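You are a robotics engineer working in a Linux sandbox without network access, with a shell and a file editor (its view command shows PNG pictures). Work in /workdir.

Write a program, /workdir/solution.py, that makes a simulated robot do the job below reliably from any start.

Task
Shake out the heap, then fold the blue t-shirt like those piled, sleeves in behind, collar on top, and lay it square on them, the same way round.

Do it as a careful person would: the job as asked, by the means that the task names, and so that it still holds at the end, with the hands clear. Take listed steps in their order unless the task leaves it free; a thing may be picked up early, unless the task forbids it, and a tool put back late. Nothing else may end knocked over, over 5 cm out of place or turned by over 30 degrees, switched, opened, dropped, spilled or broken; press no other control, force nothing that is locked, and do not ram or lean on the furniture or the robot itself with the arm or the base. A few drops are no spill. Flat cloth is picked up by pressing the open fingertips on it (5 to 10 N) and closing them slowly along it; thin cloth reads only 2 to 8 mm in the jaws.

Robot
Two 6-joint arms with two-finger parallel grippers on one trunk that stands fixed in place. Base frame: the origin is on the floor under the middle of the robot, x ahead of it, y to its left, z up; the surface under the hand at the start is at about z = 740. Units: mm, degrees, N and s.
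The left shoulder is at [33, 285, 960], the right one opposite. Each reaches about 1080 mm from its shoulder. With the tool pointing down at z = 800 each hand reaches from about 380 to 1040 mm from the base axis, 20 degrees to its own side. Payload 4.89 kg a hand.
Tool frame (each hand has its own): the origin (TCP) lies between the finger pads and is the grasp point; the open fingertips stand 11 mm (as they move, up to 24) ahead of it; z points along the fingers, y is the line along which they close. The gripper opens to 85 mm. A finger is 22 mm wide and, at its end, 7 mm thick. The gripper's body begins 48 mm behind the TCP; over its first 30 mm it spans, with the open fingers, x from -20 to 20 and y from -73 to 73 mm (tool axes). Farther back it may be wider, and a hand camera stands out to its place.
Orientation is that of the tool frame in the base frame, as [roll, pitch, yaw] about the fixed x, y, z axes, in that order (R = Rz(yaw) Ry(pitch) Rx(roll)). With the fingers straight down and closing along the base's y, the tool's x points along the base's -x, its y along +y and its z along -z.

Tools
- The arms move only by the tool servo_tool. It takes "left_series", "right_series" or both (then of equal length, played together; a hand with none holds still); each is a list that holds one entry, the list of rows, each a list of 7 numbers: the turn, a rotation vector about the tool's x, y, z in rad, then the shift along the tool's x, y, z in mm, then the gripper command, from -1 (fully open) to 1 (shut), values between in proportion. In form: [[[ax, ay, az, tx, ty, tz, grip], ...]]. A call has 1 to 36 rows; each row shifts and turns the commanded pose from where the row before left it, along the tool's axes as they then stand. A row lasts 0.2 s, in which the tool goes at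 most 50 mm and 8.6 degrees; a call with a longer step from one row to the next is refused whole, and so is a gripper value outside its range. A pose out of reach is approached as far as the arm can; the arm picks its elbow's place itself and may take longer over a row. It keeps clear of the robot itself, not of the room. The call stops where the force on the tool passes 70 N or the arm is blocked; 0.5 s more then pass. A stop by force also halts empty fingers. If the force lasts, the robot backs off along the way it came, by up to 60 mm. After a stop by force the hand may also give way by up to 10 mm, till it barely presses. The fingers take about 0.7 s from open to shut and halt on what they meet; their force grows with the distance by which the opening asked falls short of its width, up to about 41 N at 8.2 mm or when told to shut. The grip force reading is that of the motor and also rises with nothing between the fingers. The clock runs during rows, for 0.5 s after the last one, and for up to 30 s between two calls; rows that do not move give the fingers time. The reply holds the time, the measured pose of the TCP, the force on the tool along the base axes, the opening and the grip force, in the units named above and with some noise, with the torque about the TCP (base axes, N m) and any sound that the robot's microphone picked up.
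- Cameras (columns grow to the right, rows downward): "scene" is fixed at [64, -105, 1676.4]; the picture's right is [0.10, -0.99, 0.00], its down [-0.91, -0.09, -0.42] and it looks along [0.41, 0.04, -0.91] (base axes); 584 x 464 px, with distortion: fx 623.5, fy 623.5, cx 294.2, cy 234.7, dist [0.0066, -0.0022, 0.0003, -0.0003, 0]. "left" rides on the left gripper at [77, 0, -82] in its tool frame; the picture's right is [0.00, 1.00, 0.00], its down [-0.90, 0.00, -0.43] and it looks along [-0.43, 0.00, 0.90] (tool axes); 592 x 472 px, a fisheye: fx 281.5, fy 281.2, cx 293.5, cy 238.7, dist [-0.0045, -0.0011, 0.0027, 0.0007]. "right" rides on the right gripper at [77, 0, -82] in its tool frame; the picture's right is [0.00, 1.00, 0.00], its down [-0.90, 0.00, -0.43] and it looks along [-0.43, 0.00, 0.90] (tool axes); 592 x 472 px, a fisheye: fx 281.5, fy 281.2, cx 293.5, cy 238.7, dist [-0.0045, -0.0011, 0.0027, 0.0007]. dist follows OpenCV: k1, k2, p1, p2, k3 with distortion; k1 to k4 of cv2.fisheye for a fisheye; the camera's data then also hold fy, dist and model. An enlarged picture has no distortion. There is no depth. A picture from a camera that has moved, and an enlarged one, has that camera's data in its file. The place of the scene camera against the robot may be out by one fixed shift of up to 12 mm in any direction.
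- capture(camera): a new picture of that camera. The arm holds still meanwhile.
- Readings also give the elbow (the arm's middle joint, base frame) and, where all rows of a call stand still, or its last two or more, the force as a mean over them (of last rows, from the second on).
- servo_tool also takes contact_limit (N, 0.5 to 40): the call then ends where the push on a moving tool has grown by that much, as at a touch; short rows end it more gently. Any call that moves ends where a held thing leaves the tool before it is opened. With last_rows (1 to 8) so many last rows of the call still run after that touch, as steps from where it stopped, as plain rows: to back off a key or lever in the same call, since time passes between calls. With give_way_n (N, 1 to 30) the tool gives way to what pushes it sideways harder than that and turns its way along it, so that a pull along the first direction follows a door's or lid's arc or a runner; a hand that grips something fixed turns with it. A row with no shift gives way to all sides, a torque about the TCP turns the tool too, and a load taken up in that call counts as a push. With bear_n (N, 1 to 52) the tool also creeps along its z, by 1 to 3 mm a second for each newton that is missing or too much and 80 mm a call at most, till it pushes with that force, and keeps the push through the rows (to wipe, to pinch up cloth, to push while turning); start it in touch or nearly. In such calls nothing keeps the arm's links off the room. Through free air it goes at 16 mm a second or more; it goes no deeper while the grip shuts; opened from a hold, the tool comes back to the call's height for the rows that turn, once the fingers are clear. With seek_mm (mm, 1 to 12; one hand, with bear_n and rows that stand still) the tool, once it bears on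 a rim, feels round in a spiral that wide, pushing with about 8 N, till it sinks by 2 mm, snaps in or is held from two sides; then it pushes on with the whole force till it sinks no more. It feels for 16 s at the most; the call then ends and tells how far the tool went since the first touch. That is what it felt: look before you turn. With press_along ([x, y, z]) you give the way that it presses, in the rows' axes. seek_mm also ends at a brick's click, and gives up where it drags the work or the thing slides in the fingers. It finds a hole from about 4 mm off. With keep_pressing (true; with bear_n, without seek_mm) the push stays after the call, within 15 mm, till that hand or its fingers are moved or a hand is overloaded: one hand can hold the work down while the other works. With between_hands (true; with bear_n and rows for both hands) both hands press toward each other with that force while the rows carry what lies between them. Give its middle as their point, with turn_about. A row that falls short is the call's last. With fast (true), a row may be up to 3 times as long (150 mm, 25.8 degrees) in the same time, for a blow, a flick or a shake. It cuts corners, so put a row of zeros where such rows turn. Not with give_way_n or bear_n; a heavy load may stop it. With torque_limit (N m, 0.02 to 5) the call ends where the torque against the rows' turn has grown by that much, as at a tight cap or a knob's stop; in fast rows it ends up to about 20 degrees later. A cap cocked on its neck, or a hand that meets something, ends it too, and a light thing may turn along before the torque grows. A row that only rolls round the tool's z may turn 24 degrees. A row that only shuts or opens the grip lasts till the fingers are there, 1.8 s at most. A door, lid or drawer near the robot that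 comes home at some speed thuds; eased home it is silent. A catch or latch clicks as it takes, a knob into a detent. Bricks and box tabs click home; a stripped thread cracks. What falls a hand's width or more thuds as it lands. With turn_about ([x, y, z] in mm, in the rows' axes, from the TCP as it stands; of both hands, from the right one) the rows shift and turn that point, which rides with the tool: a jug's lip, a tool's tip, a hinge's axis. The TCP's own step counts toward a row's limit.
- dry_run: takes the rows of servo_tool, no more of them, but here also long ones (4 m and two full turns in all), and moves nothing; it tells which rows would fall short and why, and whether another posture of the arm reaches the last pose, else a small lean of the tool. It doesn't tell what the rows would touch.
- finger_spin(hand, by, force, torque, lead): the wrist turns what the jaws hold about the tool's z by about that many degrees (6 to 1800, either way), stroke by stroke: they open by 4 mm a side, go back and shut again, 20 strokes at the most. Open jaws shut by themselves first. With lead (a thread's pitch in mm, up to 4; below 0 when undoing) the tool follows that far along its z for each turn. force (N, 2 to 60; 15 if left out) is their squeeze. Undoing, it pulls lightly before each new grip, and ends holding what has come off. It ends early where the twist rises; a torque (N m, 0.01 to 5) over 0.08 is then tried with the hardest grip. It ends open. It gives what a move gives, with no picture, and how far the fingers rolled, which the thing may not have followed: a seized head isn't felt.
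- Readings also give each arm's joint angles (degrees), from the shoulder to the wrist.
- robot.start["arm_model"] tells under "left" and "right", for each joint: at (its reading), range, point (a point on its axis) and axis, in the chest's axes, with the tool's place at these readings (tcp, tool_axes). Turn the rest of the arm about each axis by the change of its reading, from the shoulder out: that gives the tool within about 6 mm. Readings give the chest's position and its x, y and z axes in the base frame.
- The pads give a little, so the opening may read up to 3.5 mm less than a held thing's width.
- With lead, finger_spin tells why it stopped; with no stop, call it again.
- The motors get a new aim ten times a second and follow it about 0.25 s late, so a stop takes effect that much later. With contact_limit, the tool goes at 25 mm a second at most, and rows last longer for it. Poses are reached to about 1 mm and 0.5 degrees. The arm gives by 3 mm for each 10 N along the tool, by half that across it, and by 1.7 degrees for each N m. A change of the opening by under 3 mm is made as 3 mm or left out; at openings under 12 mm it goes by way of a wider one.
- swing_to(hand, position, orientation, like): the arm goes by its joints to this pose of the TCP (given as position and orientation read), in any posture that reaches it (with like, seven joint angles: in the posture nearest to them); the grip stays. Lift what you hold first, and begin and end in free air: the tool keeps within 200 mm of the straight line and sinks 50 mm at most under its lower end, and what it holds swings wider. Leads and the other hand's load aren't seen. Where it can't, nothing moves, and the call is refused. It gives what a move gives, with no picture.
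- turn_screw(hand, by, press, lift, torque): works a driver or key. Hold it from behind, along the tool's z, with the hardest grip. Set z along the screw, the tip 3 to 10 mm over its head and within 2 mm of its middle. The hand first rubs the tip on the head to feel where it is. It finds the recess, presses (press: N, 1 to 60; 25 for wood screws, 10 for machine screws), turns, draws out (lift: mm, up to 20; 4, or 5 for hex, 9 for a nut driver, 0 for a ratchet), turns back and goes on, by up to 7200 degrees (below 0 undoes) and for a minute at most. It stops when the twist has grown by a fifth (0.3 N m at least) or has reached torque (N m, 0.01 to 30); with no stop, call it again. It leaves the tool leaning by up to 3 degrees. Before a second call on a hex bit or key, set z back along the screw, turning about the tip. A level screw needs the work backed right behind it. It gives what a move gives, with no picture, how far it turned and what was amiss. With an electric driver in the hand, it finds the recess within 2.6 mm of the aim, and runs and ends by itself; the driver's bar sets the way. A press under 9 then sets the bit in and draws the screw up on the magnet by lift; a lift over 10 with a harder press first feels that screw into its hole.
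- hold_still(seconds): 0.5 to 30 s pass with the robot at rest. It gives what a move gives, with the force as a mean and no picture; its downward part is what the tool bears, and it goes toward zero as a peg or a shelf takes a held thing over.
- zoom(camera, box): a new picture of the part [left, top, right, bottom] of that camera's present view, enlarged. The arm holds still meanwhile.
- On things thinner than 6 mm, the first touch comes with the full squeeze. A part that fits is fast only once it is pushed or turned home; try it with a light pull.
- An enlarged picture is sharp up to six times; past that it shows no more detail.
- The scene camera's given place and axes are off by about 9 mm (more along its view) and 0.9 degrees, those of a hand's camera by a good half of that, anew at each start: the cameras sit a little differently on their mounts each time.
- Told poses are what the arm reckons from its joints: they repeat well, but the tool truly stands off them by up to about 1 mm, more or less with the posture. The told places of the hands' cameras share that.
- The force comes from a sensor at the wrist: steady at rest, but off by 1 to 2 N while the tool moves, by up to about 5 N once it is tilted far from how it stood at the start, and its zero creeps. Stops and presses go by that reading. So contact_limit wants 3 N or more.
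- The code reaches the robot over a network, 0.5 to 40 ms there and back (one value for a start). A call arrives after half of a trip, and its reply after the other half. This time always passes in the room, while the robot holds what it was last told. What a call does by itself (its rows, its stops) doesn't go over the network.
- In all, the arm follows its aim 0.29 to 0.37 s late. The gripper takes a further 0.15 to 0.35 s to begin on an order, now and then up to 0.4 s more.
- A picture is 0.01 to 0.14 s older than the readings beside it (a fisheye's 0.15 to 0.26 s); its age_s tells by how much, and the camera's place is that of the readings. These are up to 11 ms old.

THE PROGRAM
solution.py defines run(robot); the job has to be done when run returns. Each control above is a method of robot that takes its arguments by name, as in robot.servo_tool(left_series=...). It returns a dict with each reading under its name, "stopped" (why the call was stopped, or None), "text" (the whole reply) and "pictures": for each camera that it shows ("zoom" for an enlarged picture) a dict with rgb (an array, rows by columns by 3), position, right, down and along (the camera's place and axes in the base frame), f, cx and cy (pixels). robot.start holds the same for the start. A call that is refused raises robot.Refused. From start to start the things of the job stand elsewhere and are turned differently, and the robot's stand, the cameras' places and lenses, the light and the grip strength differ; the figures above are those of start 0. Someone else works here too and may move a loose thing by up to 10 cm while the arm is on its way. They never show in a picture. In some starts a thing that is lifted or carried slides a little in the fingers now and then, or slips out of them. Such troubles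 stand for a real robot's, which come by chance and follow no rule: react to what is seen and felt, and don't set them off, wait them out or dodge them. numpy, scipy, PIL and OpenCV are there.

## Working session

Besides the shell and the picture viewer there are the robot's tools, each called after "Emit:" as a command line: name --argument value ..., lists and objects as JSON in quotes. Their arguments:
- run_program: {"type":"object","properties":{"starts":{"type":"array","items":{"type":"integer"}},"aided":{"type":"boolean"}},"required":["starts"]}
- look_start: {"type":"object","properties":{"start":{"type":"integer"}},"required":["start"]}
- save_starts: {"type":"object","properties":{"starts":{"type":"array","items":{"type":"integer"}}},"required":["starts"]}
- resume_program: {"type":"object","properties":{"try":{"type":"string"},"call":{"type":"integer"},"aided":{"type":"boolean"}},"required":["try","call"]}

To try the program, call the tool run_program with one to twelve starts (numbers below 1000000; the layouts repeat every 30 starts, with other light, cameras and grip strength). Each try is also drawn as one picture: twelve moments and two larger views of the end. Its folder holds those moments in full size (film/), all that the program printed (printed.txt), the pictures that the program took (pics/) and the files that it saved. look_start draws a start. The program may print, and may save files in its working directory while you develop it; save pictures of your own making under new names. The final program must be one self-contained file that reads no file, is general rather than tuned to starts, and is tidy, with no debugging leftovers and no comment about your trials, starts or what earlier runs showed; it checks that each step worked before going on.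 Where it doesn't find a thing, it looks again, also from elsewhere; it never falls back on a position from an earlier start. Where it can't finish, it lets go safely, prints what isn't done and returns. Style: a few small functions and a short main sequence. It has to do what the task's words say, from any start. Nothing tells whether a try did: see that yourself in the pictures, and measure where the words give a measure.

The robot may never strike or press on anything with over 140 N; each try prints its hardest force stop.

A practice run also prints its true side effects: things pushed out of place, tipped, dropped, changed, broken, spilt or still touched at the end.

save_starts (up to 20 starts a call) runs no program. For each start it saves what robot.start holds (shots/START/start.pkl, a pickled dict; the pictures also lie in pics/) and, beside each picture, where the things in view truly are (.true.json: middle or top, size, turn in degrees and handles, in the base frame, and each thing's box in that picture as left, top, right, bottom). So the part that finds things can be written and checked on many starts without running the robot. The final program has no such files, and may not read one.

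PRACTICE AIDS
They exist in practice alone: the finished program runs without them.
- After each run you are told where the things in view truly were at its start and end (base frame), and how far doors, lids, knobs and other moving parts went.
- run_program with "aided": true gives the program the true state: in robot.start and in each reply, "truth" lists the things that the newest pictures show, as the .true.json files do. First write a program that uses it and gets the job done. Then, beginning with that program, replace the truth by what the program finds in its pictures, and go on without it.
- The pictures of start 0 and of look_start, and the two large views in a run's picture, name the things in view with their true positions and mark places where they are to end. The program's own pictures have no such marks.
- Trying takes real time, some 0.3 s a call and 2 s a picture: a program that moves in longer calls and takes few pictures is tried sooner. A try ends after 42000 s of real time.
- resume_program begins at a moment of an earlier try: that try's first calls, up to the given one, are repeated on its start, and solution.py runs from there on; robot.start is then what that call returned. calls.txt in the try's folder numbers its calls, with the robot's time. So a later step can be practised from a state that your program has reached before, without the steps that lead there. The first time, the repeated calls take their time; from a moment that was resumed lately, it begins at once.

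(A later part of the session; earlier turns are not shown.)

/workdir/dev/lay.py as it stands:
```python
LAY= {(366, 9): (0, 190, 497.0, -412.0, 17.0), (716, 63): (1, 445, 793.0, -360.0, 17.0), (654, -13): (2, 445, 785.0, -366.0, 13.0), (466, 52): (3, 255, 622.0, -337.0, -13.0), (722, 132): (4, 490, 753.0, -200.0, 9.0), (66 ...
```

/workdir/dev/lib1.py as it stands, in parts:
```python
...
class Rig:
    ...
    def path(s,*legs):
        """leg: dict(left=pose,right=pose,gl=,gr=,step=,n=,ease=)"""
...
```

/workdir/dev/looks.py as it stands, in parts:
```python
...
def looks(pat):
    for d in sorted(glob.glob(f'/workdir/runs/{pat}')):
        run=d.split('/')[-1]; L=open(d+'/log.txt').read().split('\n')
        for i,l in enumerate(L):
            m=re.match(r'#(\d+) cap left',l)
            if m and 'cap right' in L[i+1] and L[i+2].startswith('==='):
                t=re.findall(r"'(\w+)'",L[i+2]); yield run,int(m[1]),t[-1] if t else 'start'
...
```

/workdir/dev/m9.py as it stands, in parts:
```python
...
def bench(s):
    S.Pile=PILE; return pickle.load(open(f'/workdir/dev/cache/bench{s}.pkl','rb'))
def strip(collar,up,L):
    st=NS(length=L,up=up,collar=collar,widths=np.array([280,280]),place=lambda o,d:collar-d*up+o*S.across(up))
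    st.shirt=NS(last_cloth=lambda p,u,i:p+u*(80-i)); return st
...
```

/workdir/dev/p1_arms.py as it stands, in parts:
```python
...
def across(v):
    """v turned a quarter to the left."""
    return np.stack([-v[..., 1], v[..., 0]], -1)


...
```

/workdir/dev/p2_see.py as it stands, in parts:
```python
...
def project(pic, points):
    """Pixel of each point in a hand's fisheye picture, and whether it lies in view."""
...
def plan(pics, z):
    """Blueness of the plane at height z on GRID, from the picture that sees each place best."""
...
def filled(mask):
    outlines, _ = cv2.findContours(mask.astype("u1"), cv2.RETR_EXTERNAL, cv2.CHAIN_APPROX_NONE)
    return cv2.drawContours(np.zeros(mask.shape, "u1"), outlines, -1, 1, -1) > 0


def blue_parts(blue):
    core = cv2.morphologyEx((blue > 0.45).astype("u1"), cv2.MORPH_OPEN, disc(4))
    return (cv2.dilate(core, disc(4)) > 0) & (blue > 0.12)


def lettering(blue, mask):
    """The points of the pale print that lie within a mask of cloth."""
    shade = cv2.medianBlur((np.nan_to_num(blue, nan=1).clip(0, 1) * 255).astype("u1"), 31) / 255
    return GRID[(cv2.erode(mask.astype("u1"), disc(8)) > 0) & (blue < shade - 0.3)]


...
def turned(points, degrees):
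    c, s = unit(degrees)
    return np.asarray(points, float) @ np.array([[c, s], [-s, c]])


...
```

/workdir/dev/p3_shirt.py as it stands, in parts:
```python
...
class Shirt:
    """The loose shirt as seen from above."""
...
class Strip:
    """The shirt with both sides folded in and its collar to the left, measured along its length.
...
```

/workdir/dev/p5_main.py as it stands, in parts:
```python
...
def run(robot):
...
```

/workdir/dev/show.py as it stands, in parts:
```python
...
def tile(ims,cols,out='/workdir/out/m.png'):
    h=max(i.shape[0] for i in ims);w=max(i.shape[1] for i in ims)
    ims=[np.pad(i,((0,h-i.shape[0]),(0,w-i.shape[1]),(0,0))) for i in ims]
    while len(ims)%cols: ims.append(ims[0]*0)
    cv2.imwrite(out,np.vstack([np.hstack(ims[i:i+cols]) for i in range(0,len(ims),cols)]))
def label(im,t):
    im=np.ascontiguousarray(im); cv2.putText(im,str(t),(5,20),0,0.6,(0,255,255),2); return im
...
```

View /workdir/out/m.png

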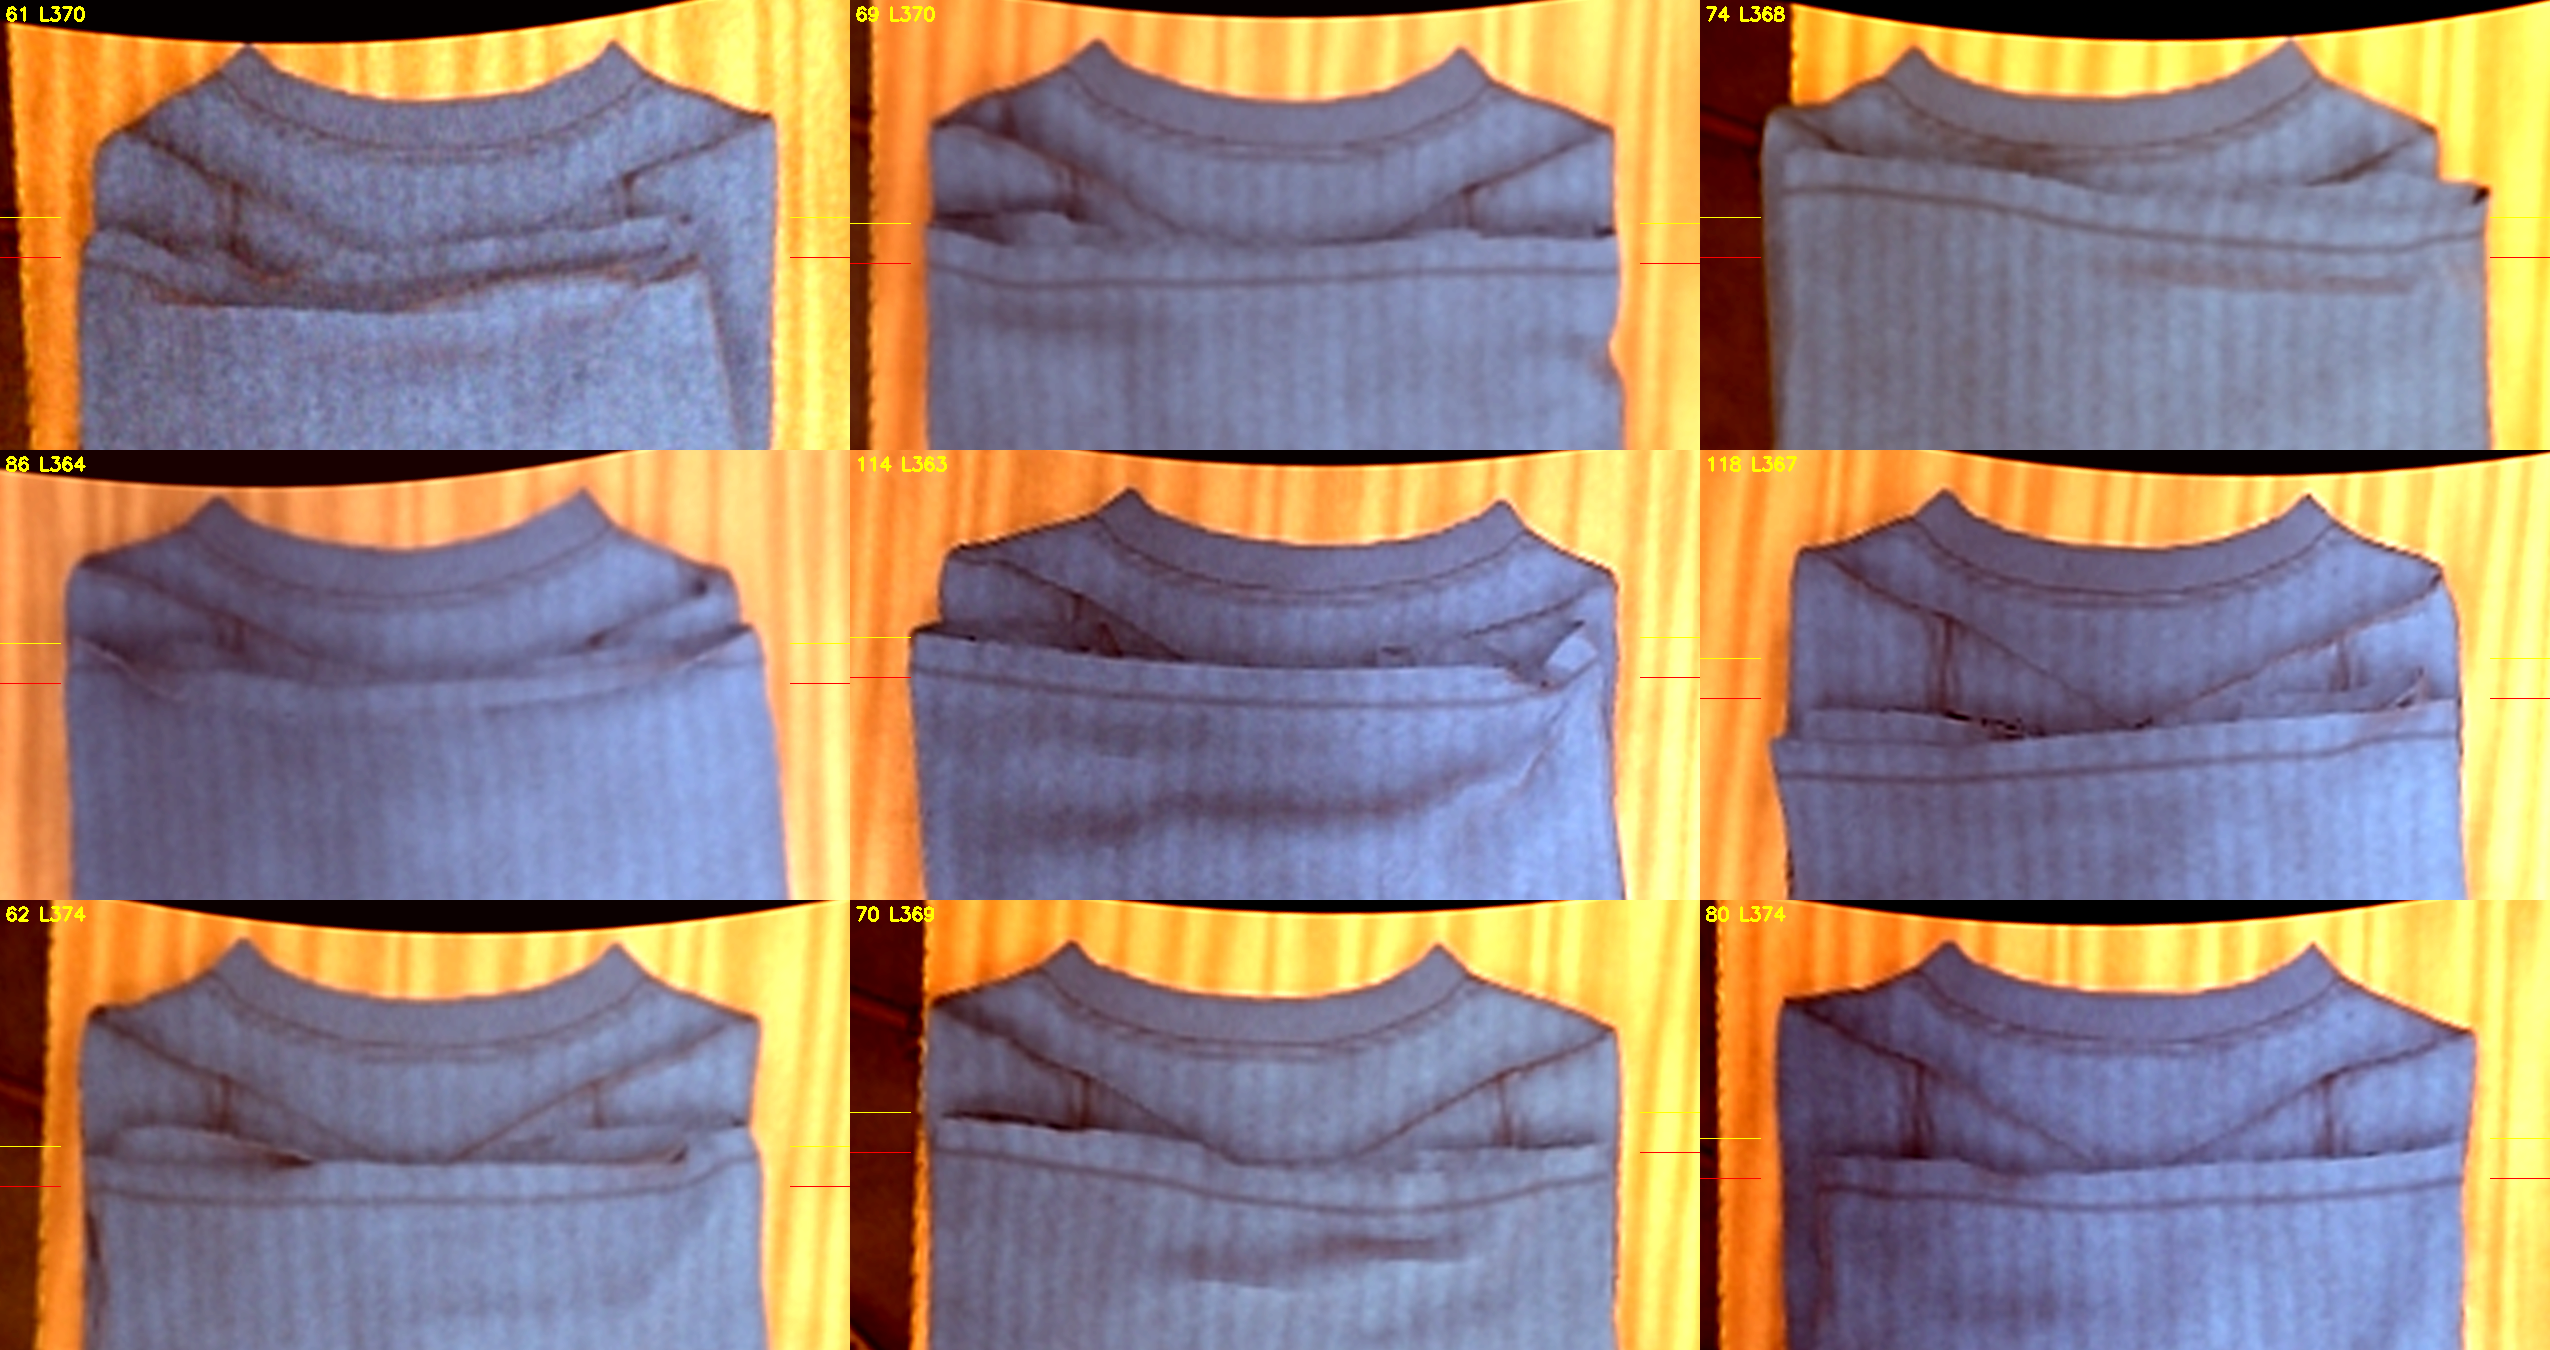

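```bash
cd /workdir; cat dev/r0.py; cat > dev/t19.py <<'EOF'
# hem line finder
import sys,glob,pickle,re,os; sys.path[:0]=['/workdir','/workdir/dev']
import numpy as np, solution as S, looks as L, cv2
from show import tile,label
from scipy.ndimage import maximum_filter1d
def lines(pic, points):
    u, v, _ = S.project(pic, points)
    grey = np.log(np.asarray(pic["rgb"], np.float32).sum(2) + 9)
    shade = cv2.remap(grey, u.astype("f4"), v.astype("f4"), cv2.INTER_CUBIC)
    shade = cv2.GaussianBlur(shade, (0, 0), sigmaX=3, sigmaY=0.7)
    return np.minimum(np.roll(shade, 4, 0), np.roll(shade, -4, 0)) - shade
ims=[]
for d in sorted(sum([glob.glob('/workdir/runs/'+p) for p in sys.argv[1:]],[])):
    log=open(d+'/log.txt').read(); run=d.split('/')[-1]
    m=re.search(r'#(\d+) cap left\n(?:#.*\n)?strip.* len 3\d\d',log)
    if not m: continue
    p=L.pic(run,m[1])['pic']
    try: st=S.Strip(S.Shirt([p],L.bench(run),750),True)
    except Exception as e: print(run,e); continue
    D,O=np.meshgrid(np.arange(20,140.),np.arange(120,-121.,-1),indexing='ij')
    P=np.dstack([st.collar-D[...,None]*st.up+O[...,None]*S.across(st.up),0*D+754])
    r=lines(p,P)
    g=np.clip(r,0,0.03)[15:-6,::4]
    tot=[g[:,0]]
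    for c in g.T[1:]:
        t=tot[-1]; tot.append(c+np.maximum(t,maximum_filter1d(t,3)-0.004))
    k=[int(np.argmax(tot[-1]))]
    for t in tot[-2::-1]:
        lo=max(k[-1]-1,0); w=t[lo:k[-1]+2]-0.004*(np.arange(lo,min(k[-1]+2,len(t)))!=k[-1]); k.append(lo+int(np.argmax(w)))
    k=np.array(k[::-1]); print(run,round(st.length),k[[1,-2]]+35-14,round(tot[-1].max()/len(k),4))
    im=cv2.cvtColor(np.clip(r*3000+60,0,255).astype('u1'),cv2.COLOR_GRAY2BGR); im=cv2.resize(im,None,fx=2.5,fy=2.5)
    for j,y in enumerate(k): cv2.circle(im,(int(j*10),int((y+15.5)*2.5)),1,(0,0,255),-1)
    ims.append(label(im,run[9:]))
tile(ims,3)
EOF
python dev/t19.py '02[1-8]*' '03*'
```

```text
def resumed(robot, length):
    """State of 021_start42 at call 81; finishes the half fold."""
    arms = Arms(Logged(robot))
    bench = Bench.__new__(Bench); bench.near, bench.far, bench.left = 378.0, 1088.0, 666.0
    pile = bench.pile = Pile.__new__(Pile)
    pile.centre, pile.angle, pile.left, pile.length, pile.width, pile.top = np.array([717.5, -312.5]), -5.68, -154.65, 355, 280, TABLE + 45
    arms.corner = np.array([bench.far, bench.left])
    arms.mount[LEFT] = attitude([0, 0, 0, -90, 0, 0]).inv().apply([-2.1, -4.7, 0])
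    arms.mount[RIGHT] = attitude([0, 0, 0, 90, 0, 0]).inv().apply([1.4, 7.1, 0])
    hold, up, side, held, collar = Hold(arms), unit(UP), 106, 639.05, np.array([529.9, 323.5])
    hang = held - length - ROLL
    end = collar - up * (length - hang - 4)
    hold.go(hold.to(end - up * (hang - 50), TABLE + hang - 45, step=45), hold.to(end - up * 40, TABLE + 65, step=45),
            hold.to(end, TABLE + 18, step=30))
    clear = {RIGHT: pose(RIGHT, end + across(up) * side - up * 190, TABLE + 200, 20)}
    let_go(arms, HANDS, 55 * up, clear, rise=-5)
    packet = close_look(arms, bench, collar - up * 175); tell_strip(packet)
    return arms, bench, packet


def views(arms, bench):
    pile = bench.pile
    snap(arms, "end", ("scene",))
    note("topped", pile.is_topped(arms.picture(RIGHT)))
    for p in (above(RIGHT, pile.centre, 90), {RIGHT: pose(RIGHT, pile.centre + [90, -200], TABLE + 170, 90)}):
        arms.go(p); snap(arms, "turned", (RIGHT,))
UP = 89.62
021_start31 349 [27 25] 0.0286
021_start33 360 [46 45] 0.0266
021_start34 354 [43 50] 0.0293
021_start42 351 [31 21] 0.0235
021_start49 353 [34 39] 0.0253
021_start56 350 [36 59] 0.0271
022_start42 343 [21 29] 0.018
023_start42 350 [30 23] 0.0233
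024_start42 350 [31 23] 0.0202
026_start42 358 [46 42] 0.0265
027_start42 374 [79 75] 0.0291
028_start42 374 [68 68] 0.0267
030_start61 370 [59 53] 0.0221
030_start69 370 [79 76] 0.0297
030_start74 368 [43 65] 0.0286
030_start86 364 [47 42] 0.0221
031_start114 363 [59 59] 0.0275
031_start118 367 [97 81] 0.029
031_start62 374 [85 78] 0.0283
031_start70 369 [69 80] 0.028
031_start80 374 [83 82] 0.0293
```

View /workdir/out/m.png

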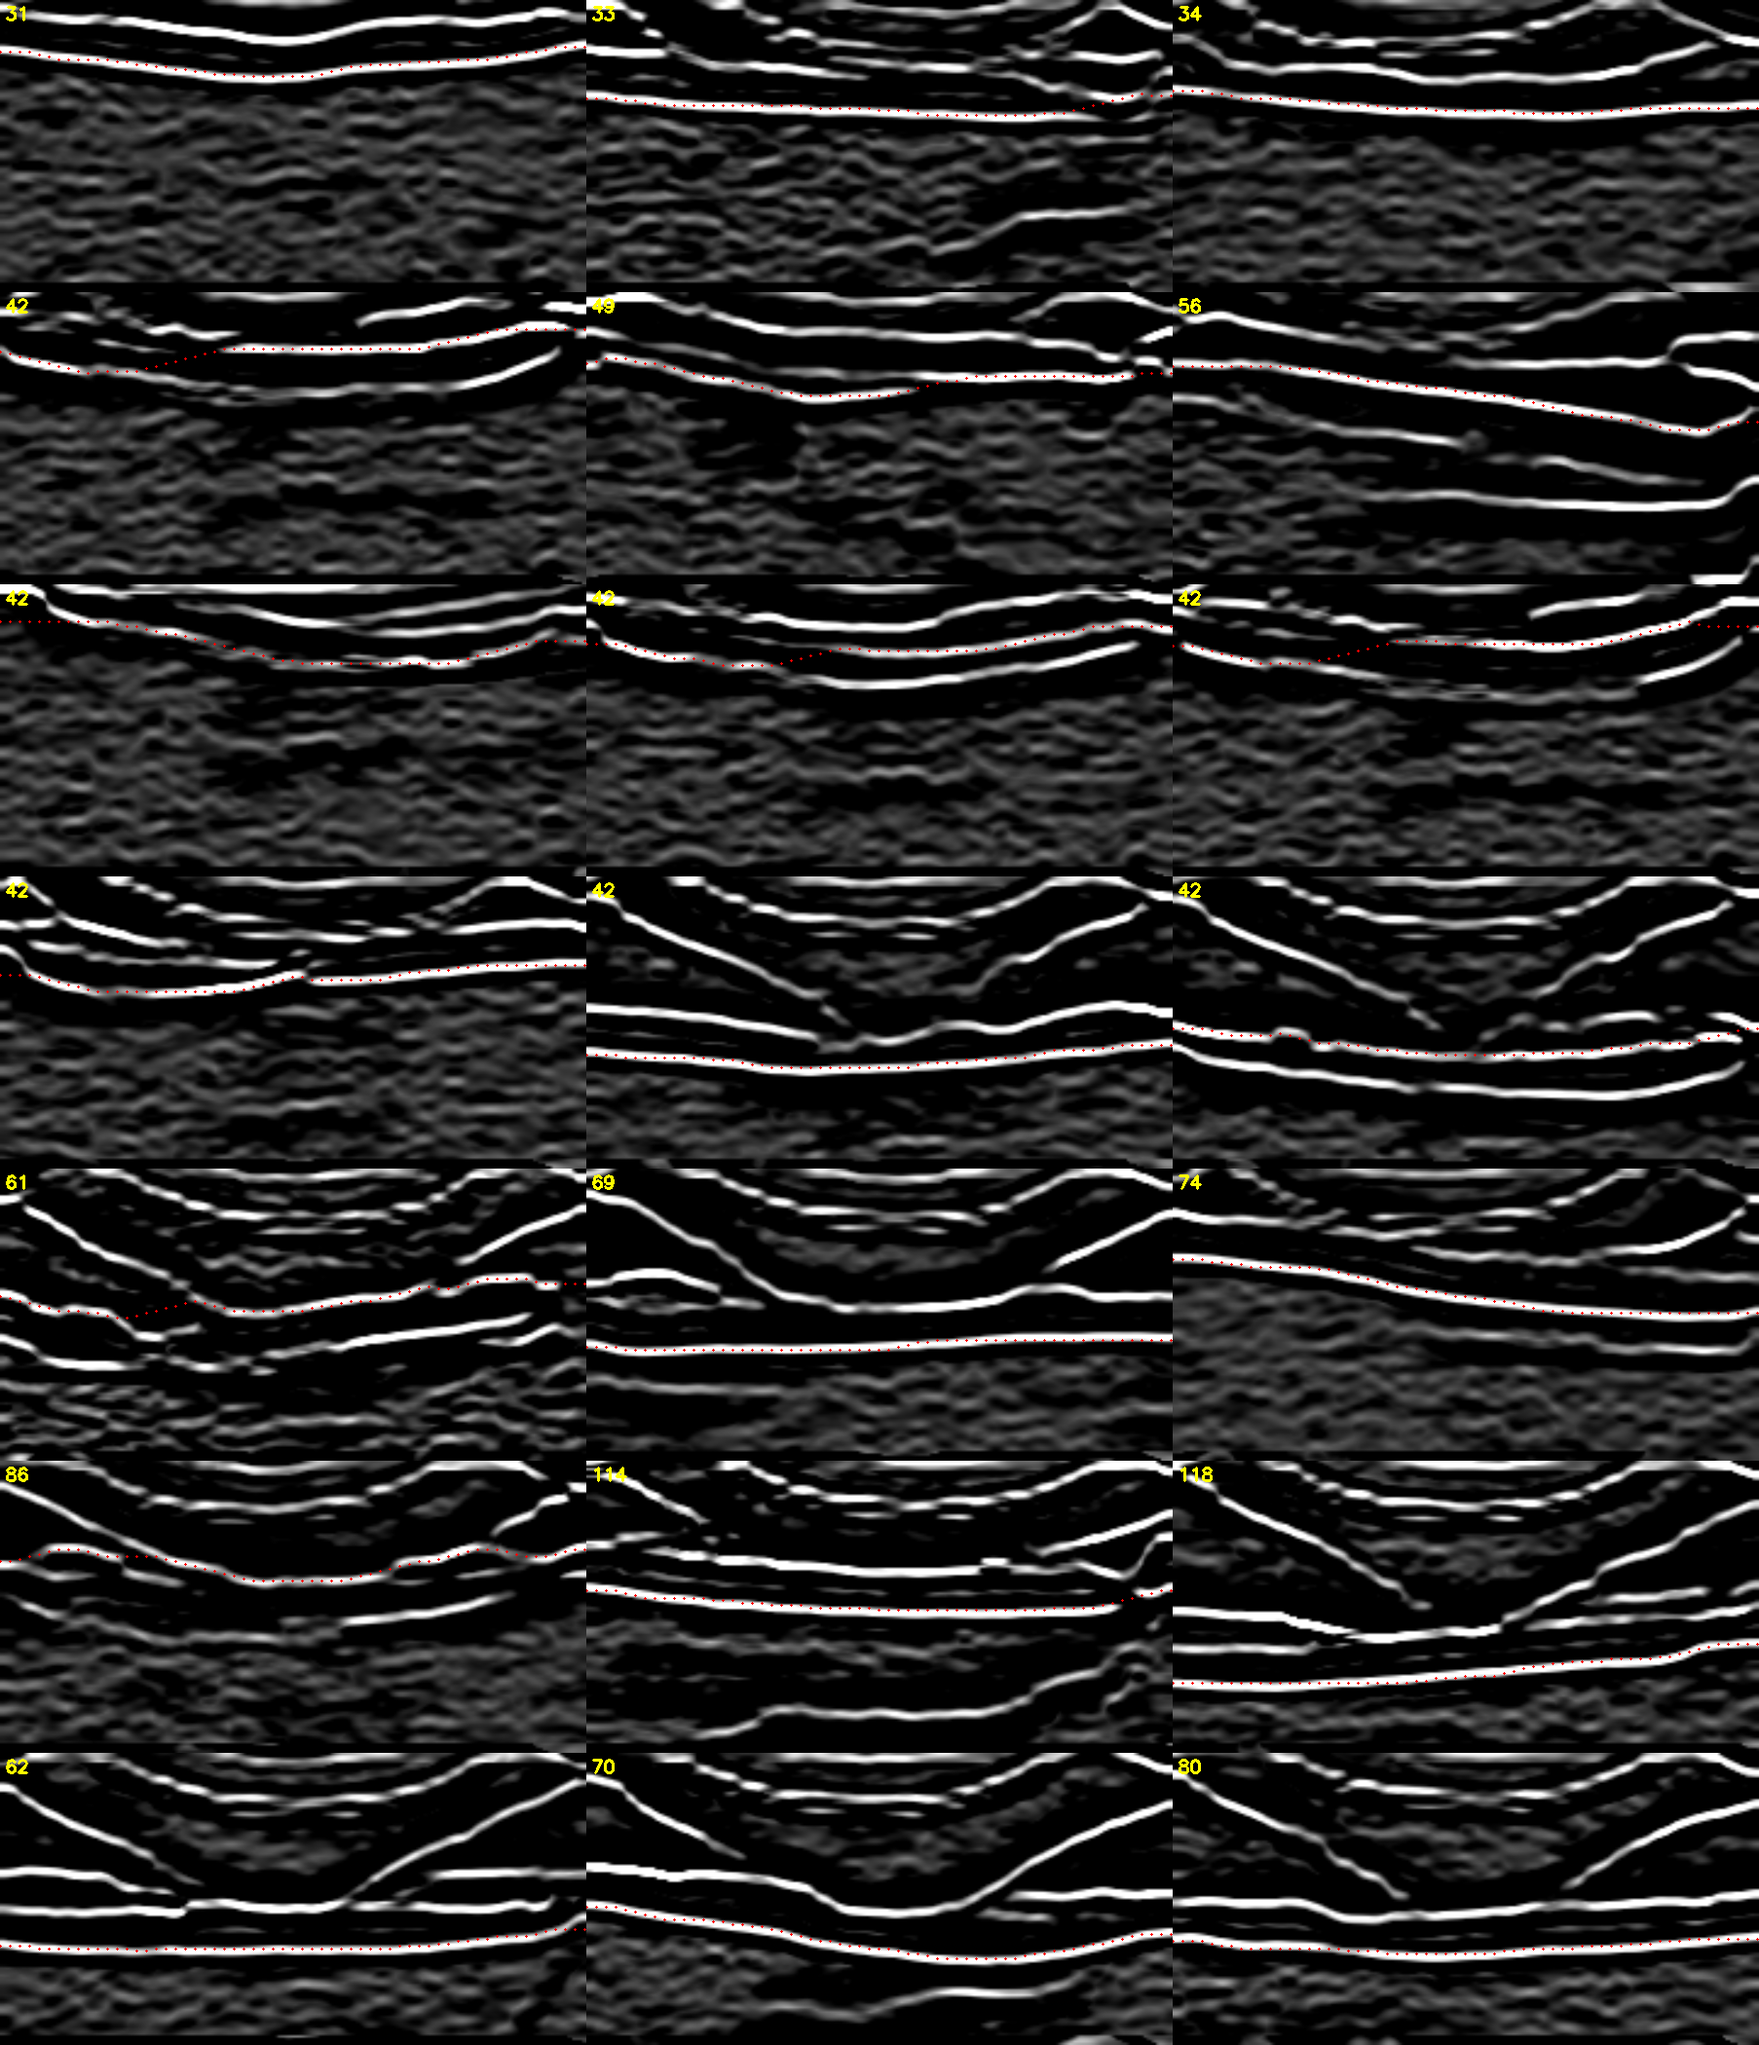

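```bash
cd /workdir; cat > dev/t20.py <<'EOF'
# collar zone on the pile, in the frame of the print
import sys,glob,pickle,re,os; sys.path[:0]=['/workdir','/workdir/dev']
import numpy as np, solution as S, looks as L, cv2
from show import tile,label
from lay import LAY
Lr={v[0]:v for v in LAY.values()}
def finals(pats):
  for d in sorted(sum([glob.glob('/workdir/runs/'+p) for p in pats],[])):
    if not os.path.exists(d+'/log.txt'): continue
    log=open(d+'/log.txt').read(); run=d.split('/')[-1]
    for m in re.finditer(r'snap end\n(?:.*\n){1,2}?#(\d+) cap right',log):
        p=L.pic(run,m[1])['pic']; _,_,px,py,a=Lr[int(run.split('start')[1])%30]
        blue=S.plan([p],800); mask=S.filled(S.blue_parts(blue)); t=S.lettering(blue,mask); t=t[np.linalg.norm(t-[px,py],axis=1)<130]
        if len(t)<200: continue
        own=S.turned(t-t.mean(0),-a); a2=a-np.degrees(np.arctan(np.polyfit(own[:,1],own[:,0],1)[0]))
        yield run,p,t.mean(0),a2
if __name__=='__main__':
  ims=[]
  for run,p,c,a in finals(sys.argv[1:]):
    U,O=np.meshgrid(np.arange(210,20.,-1),np.arange(160,-161.,-1),indexing='ij')
    P=np.dstack([c+S.turned(np.dstack([U,O]),a),0*U+797]); u,v,_=S.project(p,P)
    rgb=cv2.remap(p['rgb'][:,:,::-1].copy(),u.astype('f4'),v.astype('f4'),cv2.INTER_CUBIC)
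    g=cv2.GaussianBlur(np.log(rgb.astype('f4').sum(2)+9),(0,0),1.0)
    r=cv2.morphologyEx(g,cv2.MORPH_BLACKHAT,cv2.getStructuringElement(cv2.MORPH_ELLIPSE,(9,9)))
    im=np.vstack([rgb,cv2.cvtColor(np.clip(r*2500,0,255).astype('u1'),cv2.COLOR_GRAY2BGR)])
    ims.append(label(cv2.resize(im,None,fx=1.25,fy=1.25),run[:3]+'_'+run[9:]))
  tile(ims,5)
EOF
python dev/t20.py '02[2-8]*' '03*'
```

```text
(no output)
```

View /workdir/out/m.png

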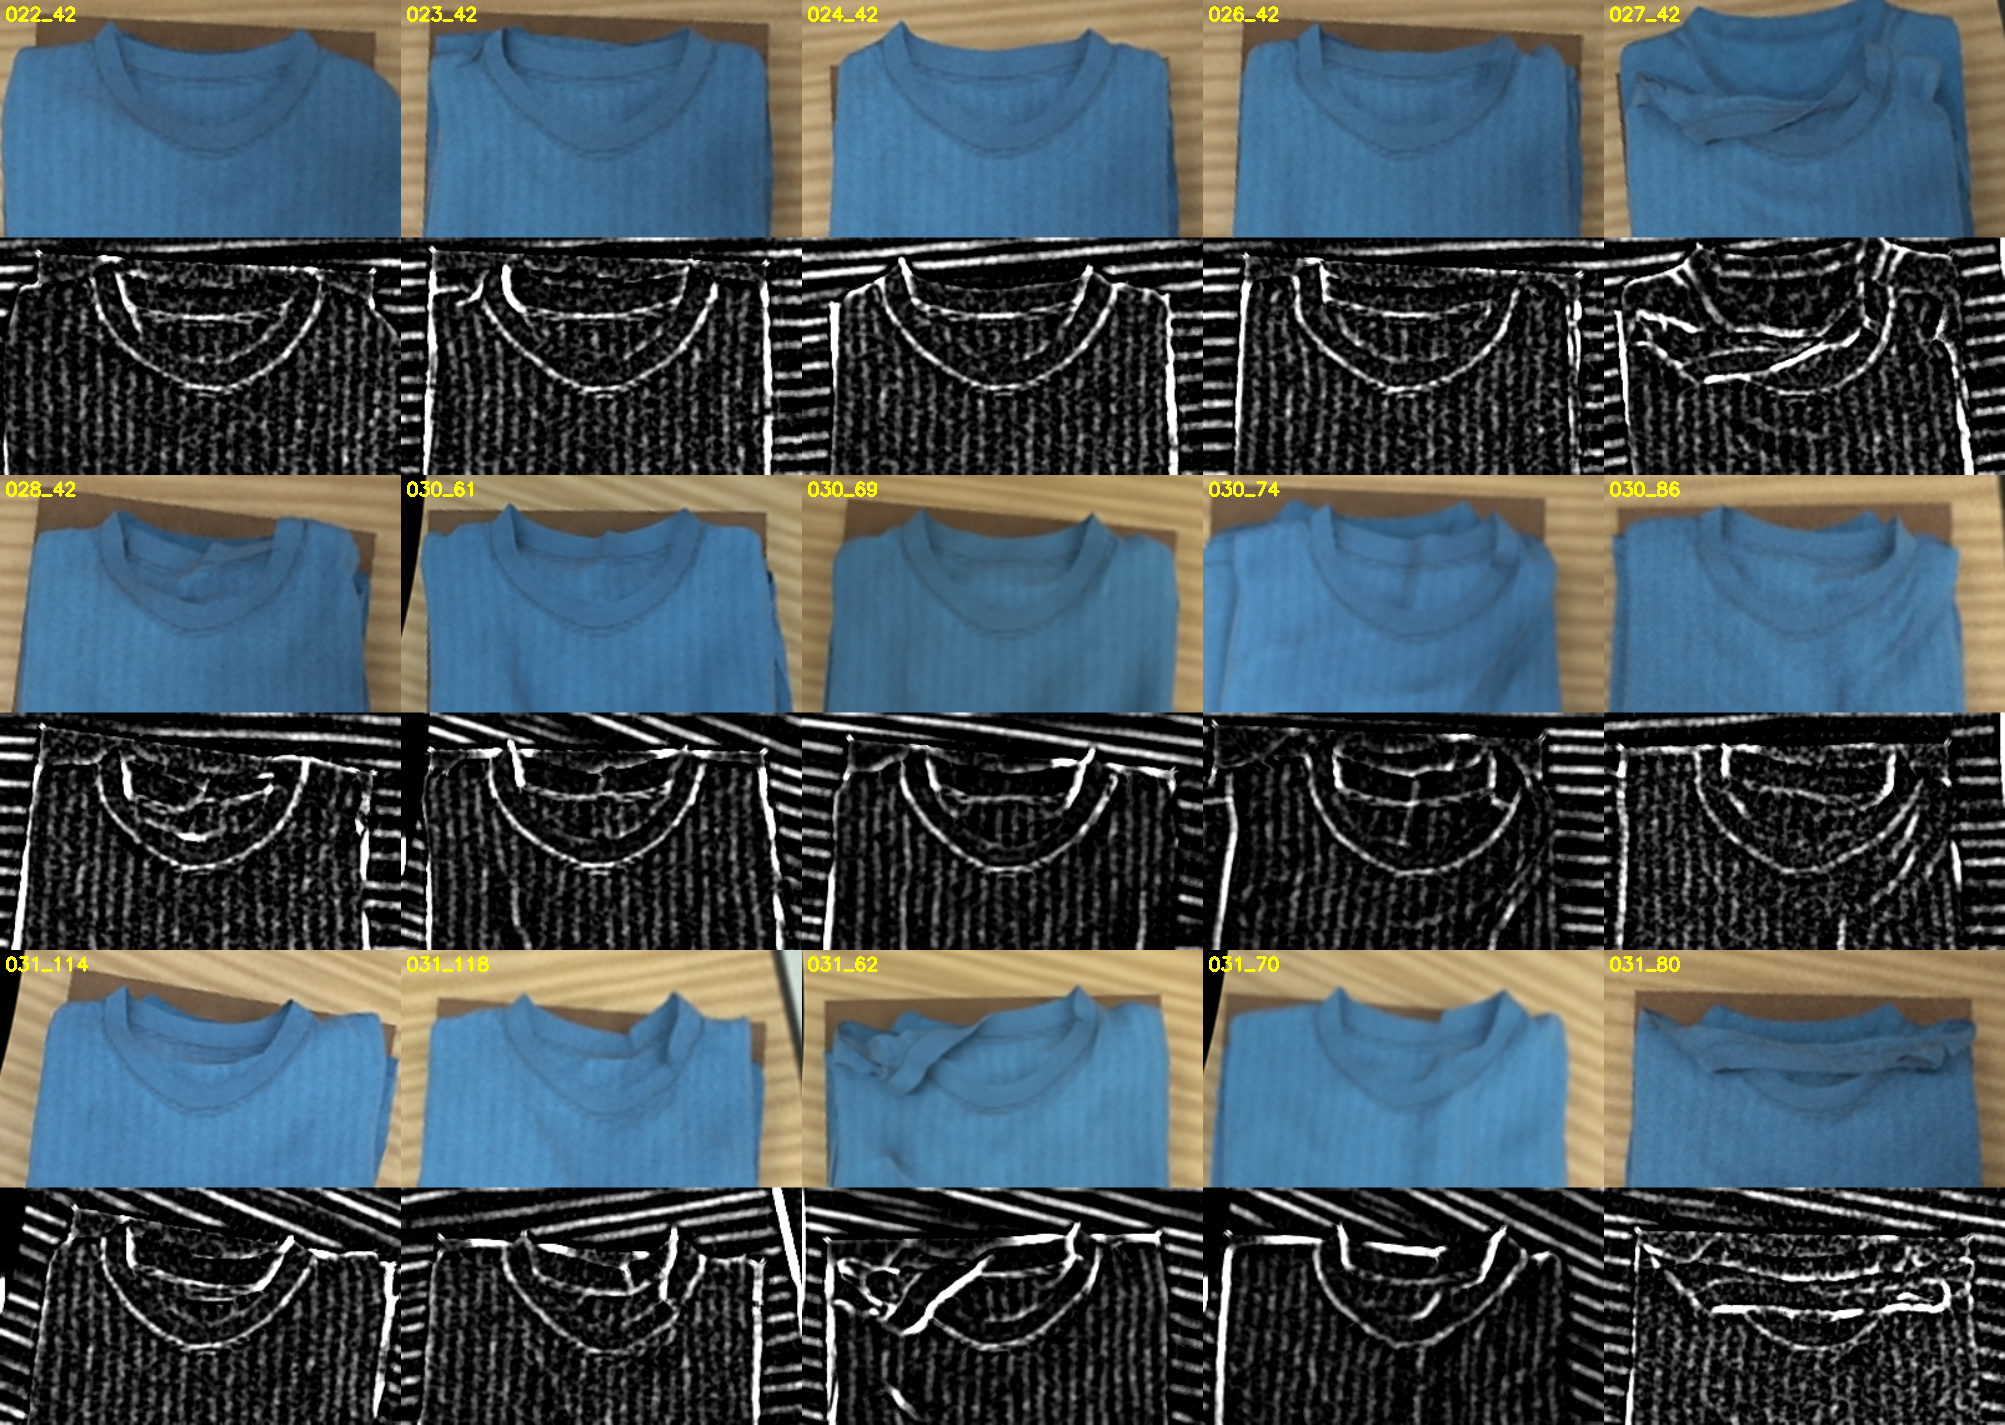

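```bash
cd /workdir; cat > dev/t21.py <<'EOF'
import sys,glob,pickle,re,os; sys.path[:0]=['/workdir','/workdir/dev']
import numpy as np, solution as S, looks as L, cv2
from show import tile,label
from t20 import finals
ims=[]
def view(run,p,c,a,z):
    U,O=np.meshgrid(np.arange(220,-220.,-1),np.arange(170,-171.,-1),indexing='ij')
    P=np.dstack([c+S.turned(np.dstack([U,O]),a),0*U+z]); u,v,_=S.project(p,P)
    rgb=cv2.remap(p['rgb'][:,:,::-1].copy(),u.astype('f4'),v.astype('f4'),cv2.INTER_CUBIC)
    im=np.clip((rgb.astype('f4')-np.median(rgb,(0,1)))*2.2+128,0,255).astype('u1')
    for y in (220-186,220-86,220+184): cv2.line(im,(0,y),(340,y),(0,255,255),1)
    ims.append(label(im,run[:3]+'_'+run[9:]))
for run,n,last in list(L.looks('031*'))+list(L.looks('030*')):
    log=open(f'/workdir/runs/{run}/log.txt').read()
    done=eval(re.search(rf'#{n+1} cap right.*\n=== look (\[.*?\])',log)[1]); fin=eval(re.search(r'finished (\[.*?\])',log)[1])
    if fin[len(done):][:1]!=['near side']: continue
    p=L.pic(run,n)['pic']; sh=S.Shirt([p],L.bench(run),743); t=sh.lettering
    t=t[np.linalg.norm(t-np.median(t,0),axis=1)<90]
    own=S.turned(t-t.mean(0),-90); a=90-np.degrees(np.arctan(np.polyfit(own[:,1],own[:,0],1)[0]))
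    if len(ims)<6: view(run,p,t.mean(0),a,743)
for run,p,c,a in finals(['028*','03*']): view(run,p,c,a,797)
tile(ims,6)
EOF
python dev/t21.py
```

```text
(no output)
```

View /workdir/out/m.png

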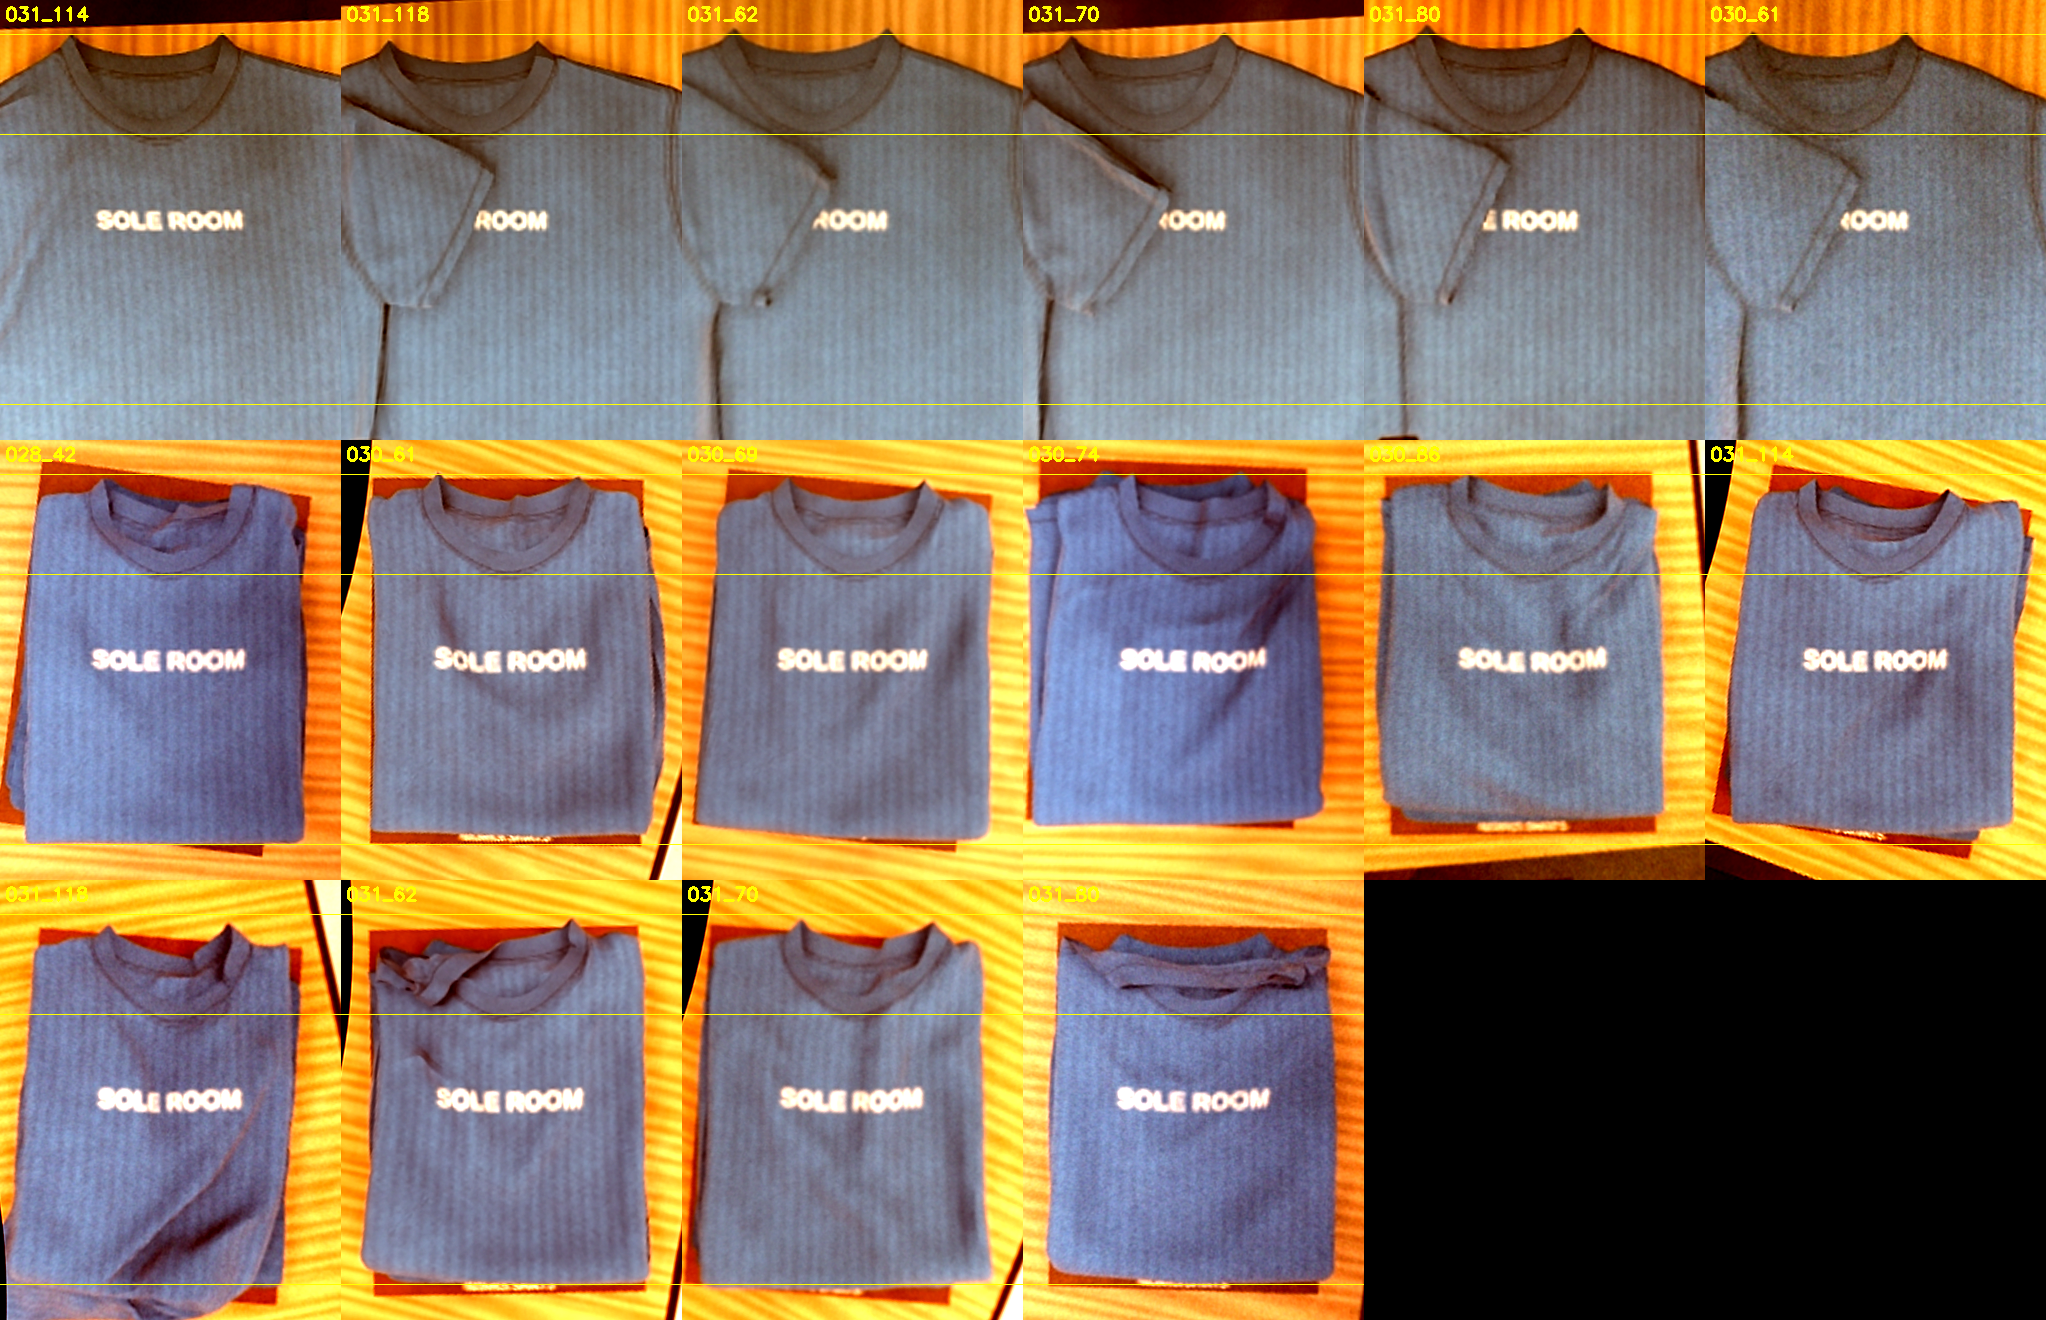

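```bash
cd /workdir; cat > dev/t22.py <<'EOF'
import sys,glob,pickle,re,os; sys.path[:0]=['/workdir','/workdir/dev']
import numpy as np, solution as S, looks as L, cv2
from show import tile,label
from t20 import finals
def lines(pic, points):
    u, v, _ = S.project(pic, points)
    grey = np.log(np.asarray(pic["rgb"], np.float32).sum(2) + 9)
    shade = cv2.remap(grey, u.astype("f4"), v.astype("f4"), cv2.INTER_CUBIC)
    shade = cv2.GaussianBlur(shade, (0, 0), sigmaX=2, sigmaY=0.7)
    return np.minimum(np.roll(shade, 4, 0), np.roll(shade, -4, 0)) - shade
ims=[]
for run,p,c,a in finals(['02[2-8]*','03*']):
    U,O=np.meshgrid(np.arange(170,70.,-1),np.arange(130,-131.,-1),indexing='ij')
    r=lines(p,np.dstack([c+S.turned(np.dstack([U,O]),a),0*U+797]))
    arc=86+80*(np.abs(O)/86)**2.3
    zone=(U>90)&(U<150)&(np.abs(O)<115)&(U<86+80*(np.maximum(np.abs(O)-14,0)/86)**2.3-5)
    print(run,[[int(np.sum(zone&(s*O>0)&(r>t))) for s in(1,-1)] for t in(0.03,0.045,0.06)])
    im=cv2.cvtColor(np.clip(r*3000+30,0,255).astype('u1'),cv2.COLOR_GRAY2BGR); im[...,2]|=(zone*70).astype('u1')
    ims.append(label(cv2.resize(im,None,fx=2,fy=2),run[:3]+'_'+run[9:]))
tile(ims,3)
EOF
python dev/t22.py
```

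```text
022_start42 [[7, 22], [0, 0], [0, 0]]
023_start42 [[11, 1], [0, 0], [0, 0]]
024_start42 [[26, 9], [1, 0], [0, 0]]
026_start42 [[13, 3], [0, 0], [0, 0]]
027_start42 [[248, 32], [192, 13], [148, 10]]
028_start42 [[8, 15], [0, 1], [0, 0]]
030_start61 [[0, 10], [0, 0], [0, 0]]
030_start69 [[0, 0], [0, 0], [0, 0]]
030_start74 [[0, 21], [0, 4], [0, 0]]
030_start86 [[2, 20], [0, 0], [0, 0]]
031_start114 [[0, 0], [0, 0], [0, 0]]
031_start118 [[2, 1], [0, 0], [0, 0]]
031_start62 [[250, 0], [189, 0], [145, 0]]
031_start70 [[0, 0], [0, 0], [0, 0]]
031_start80 [[63, 275], [29, 235], [12, 199]]
```

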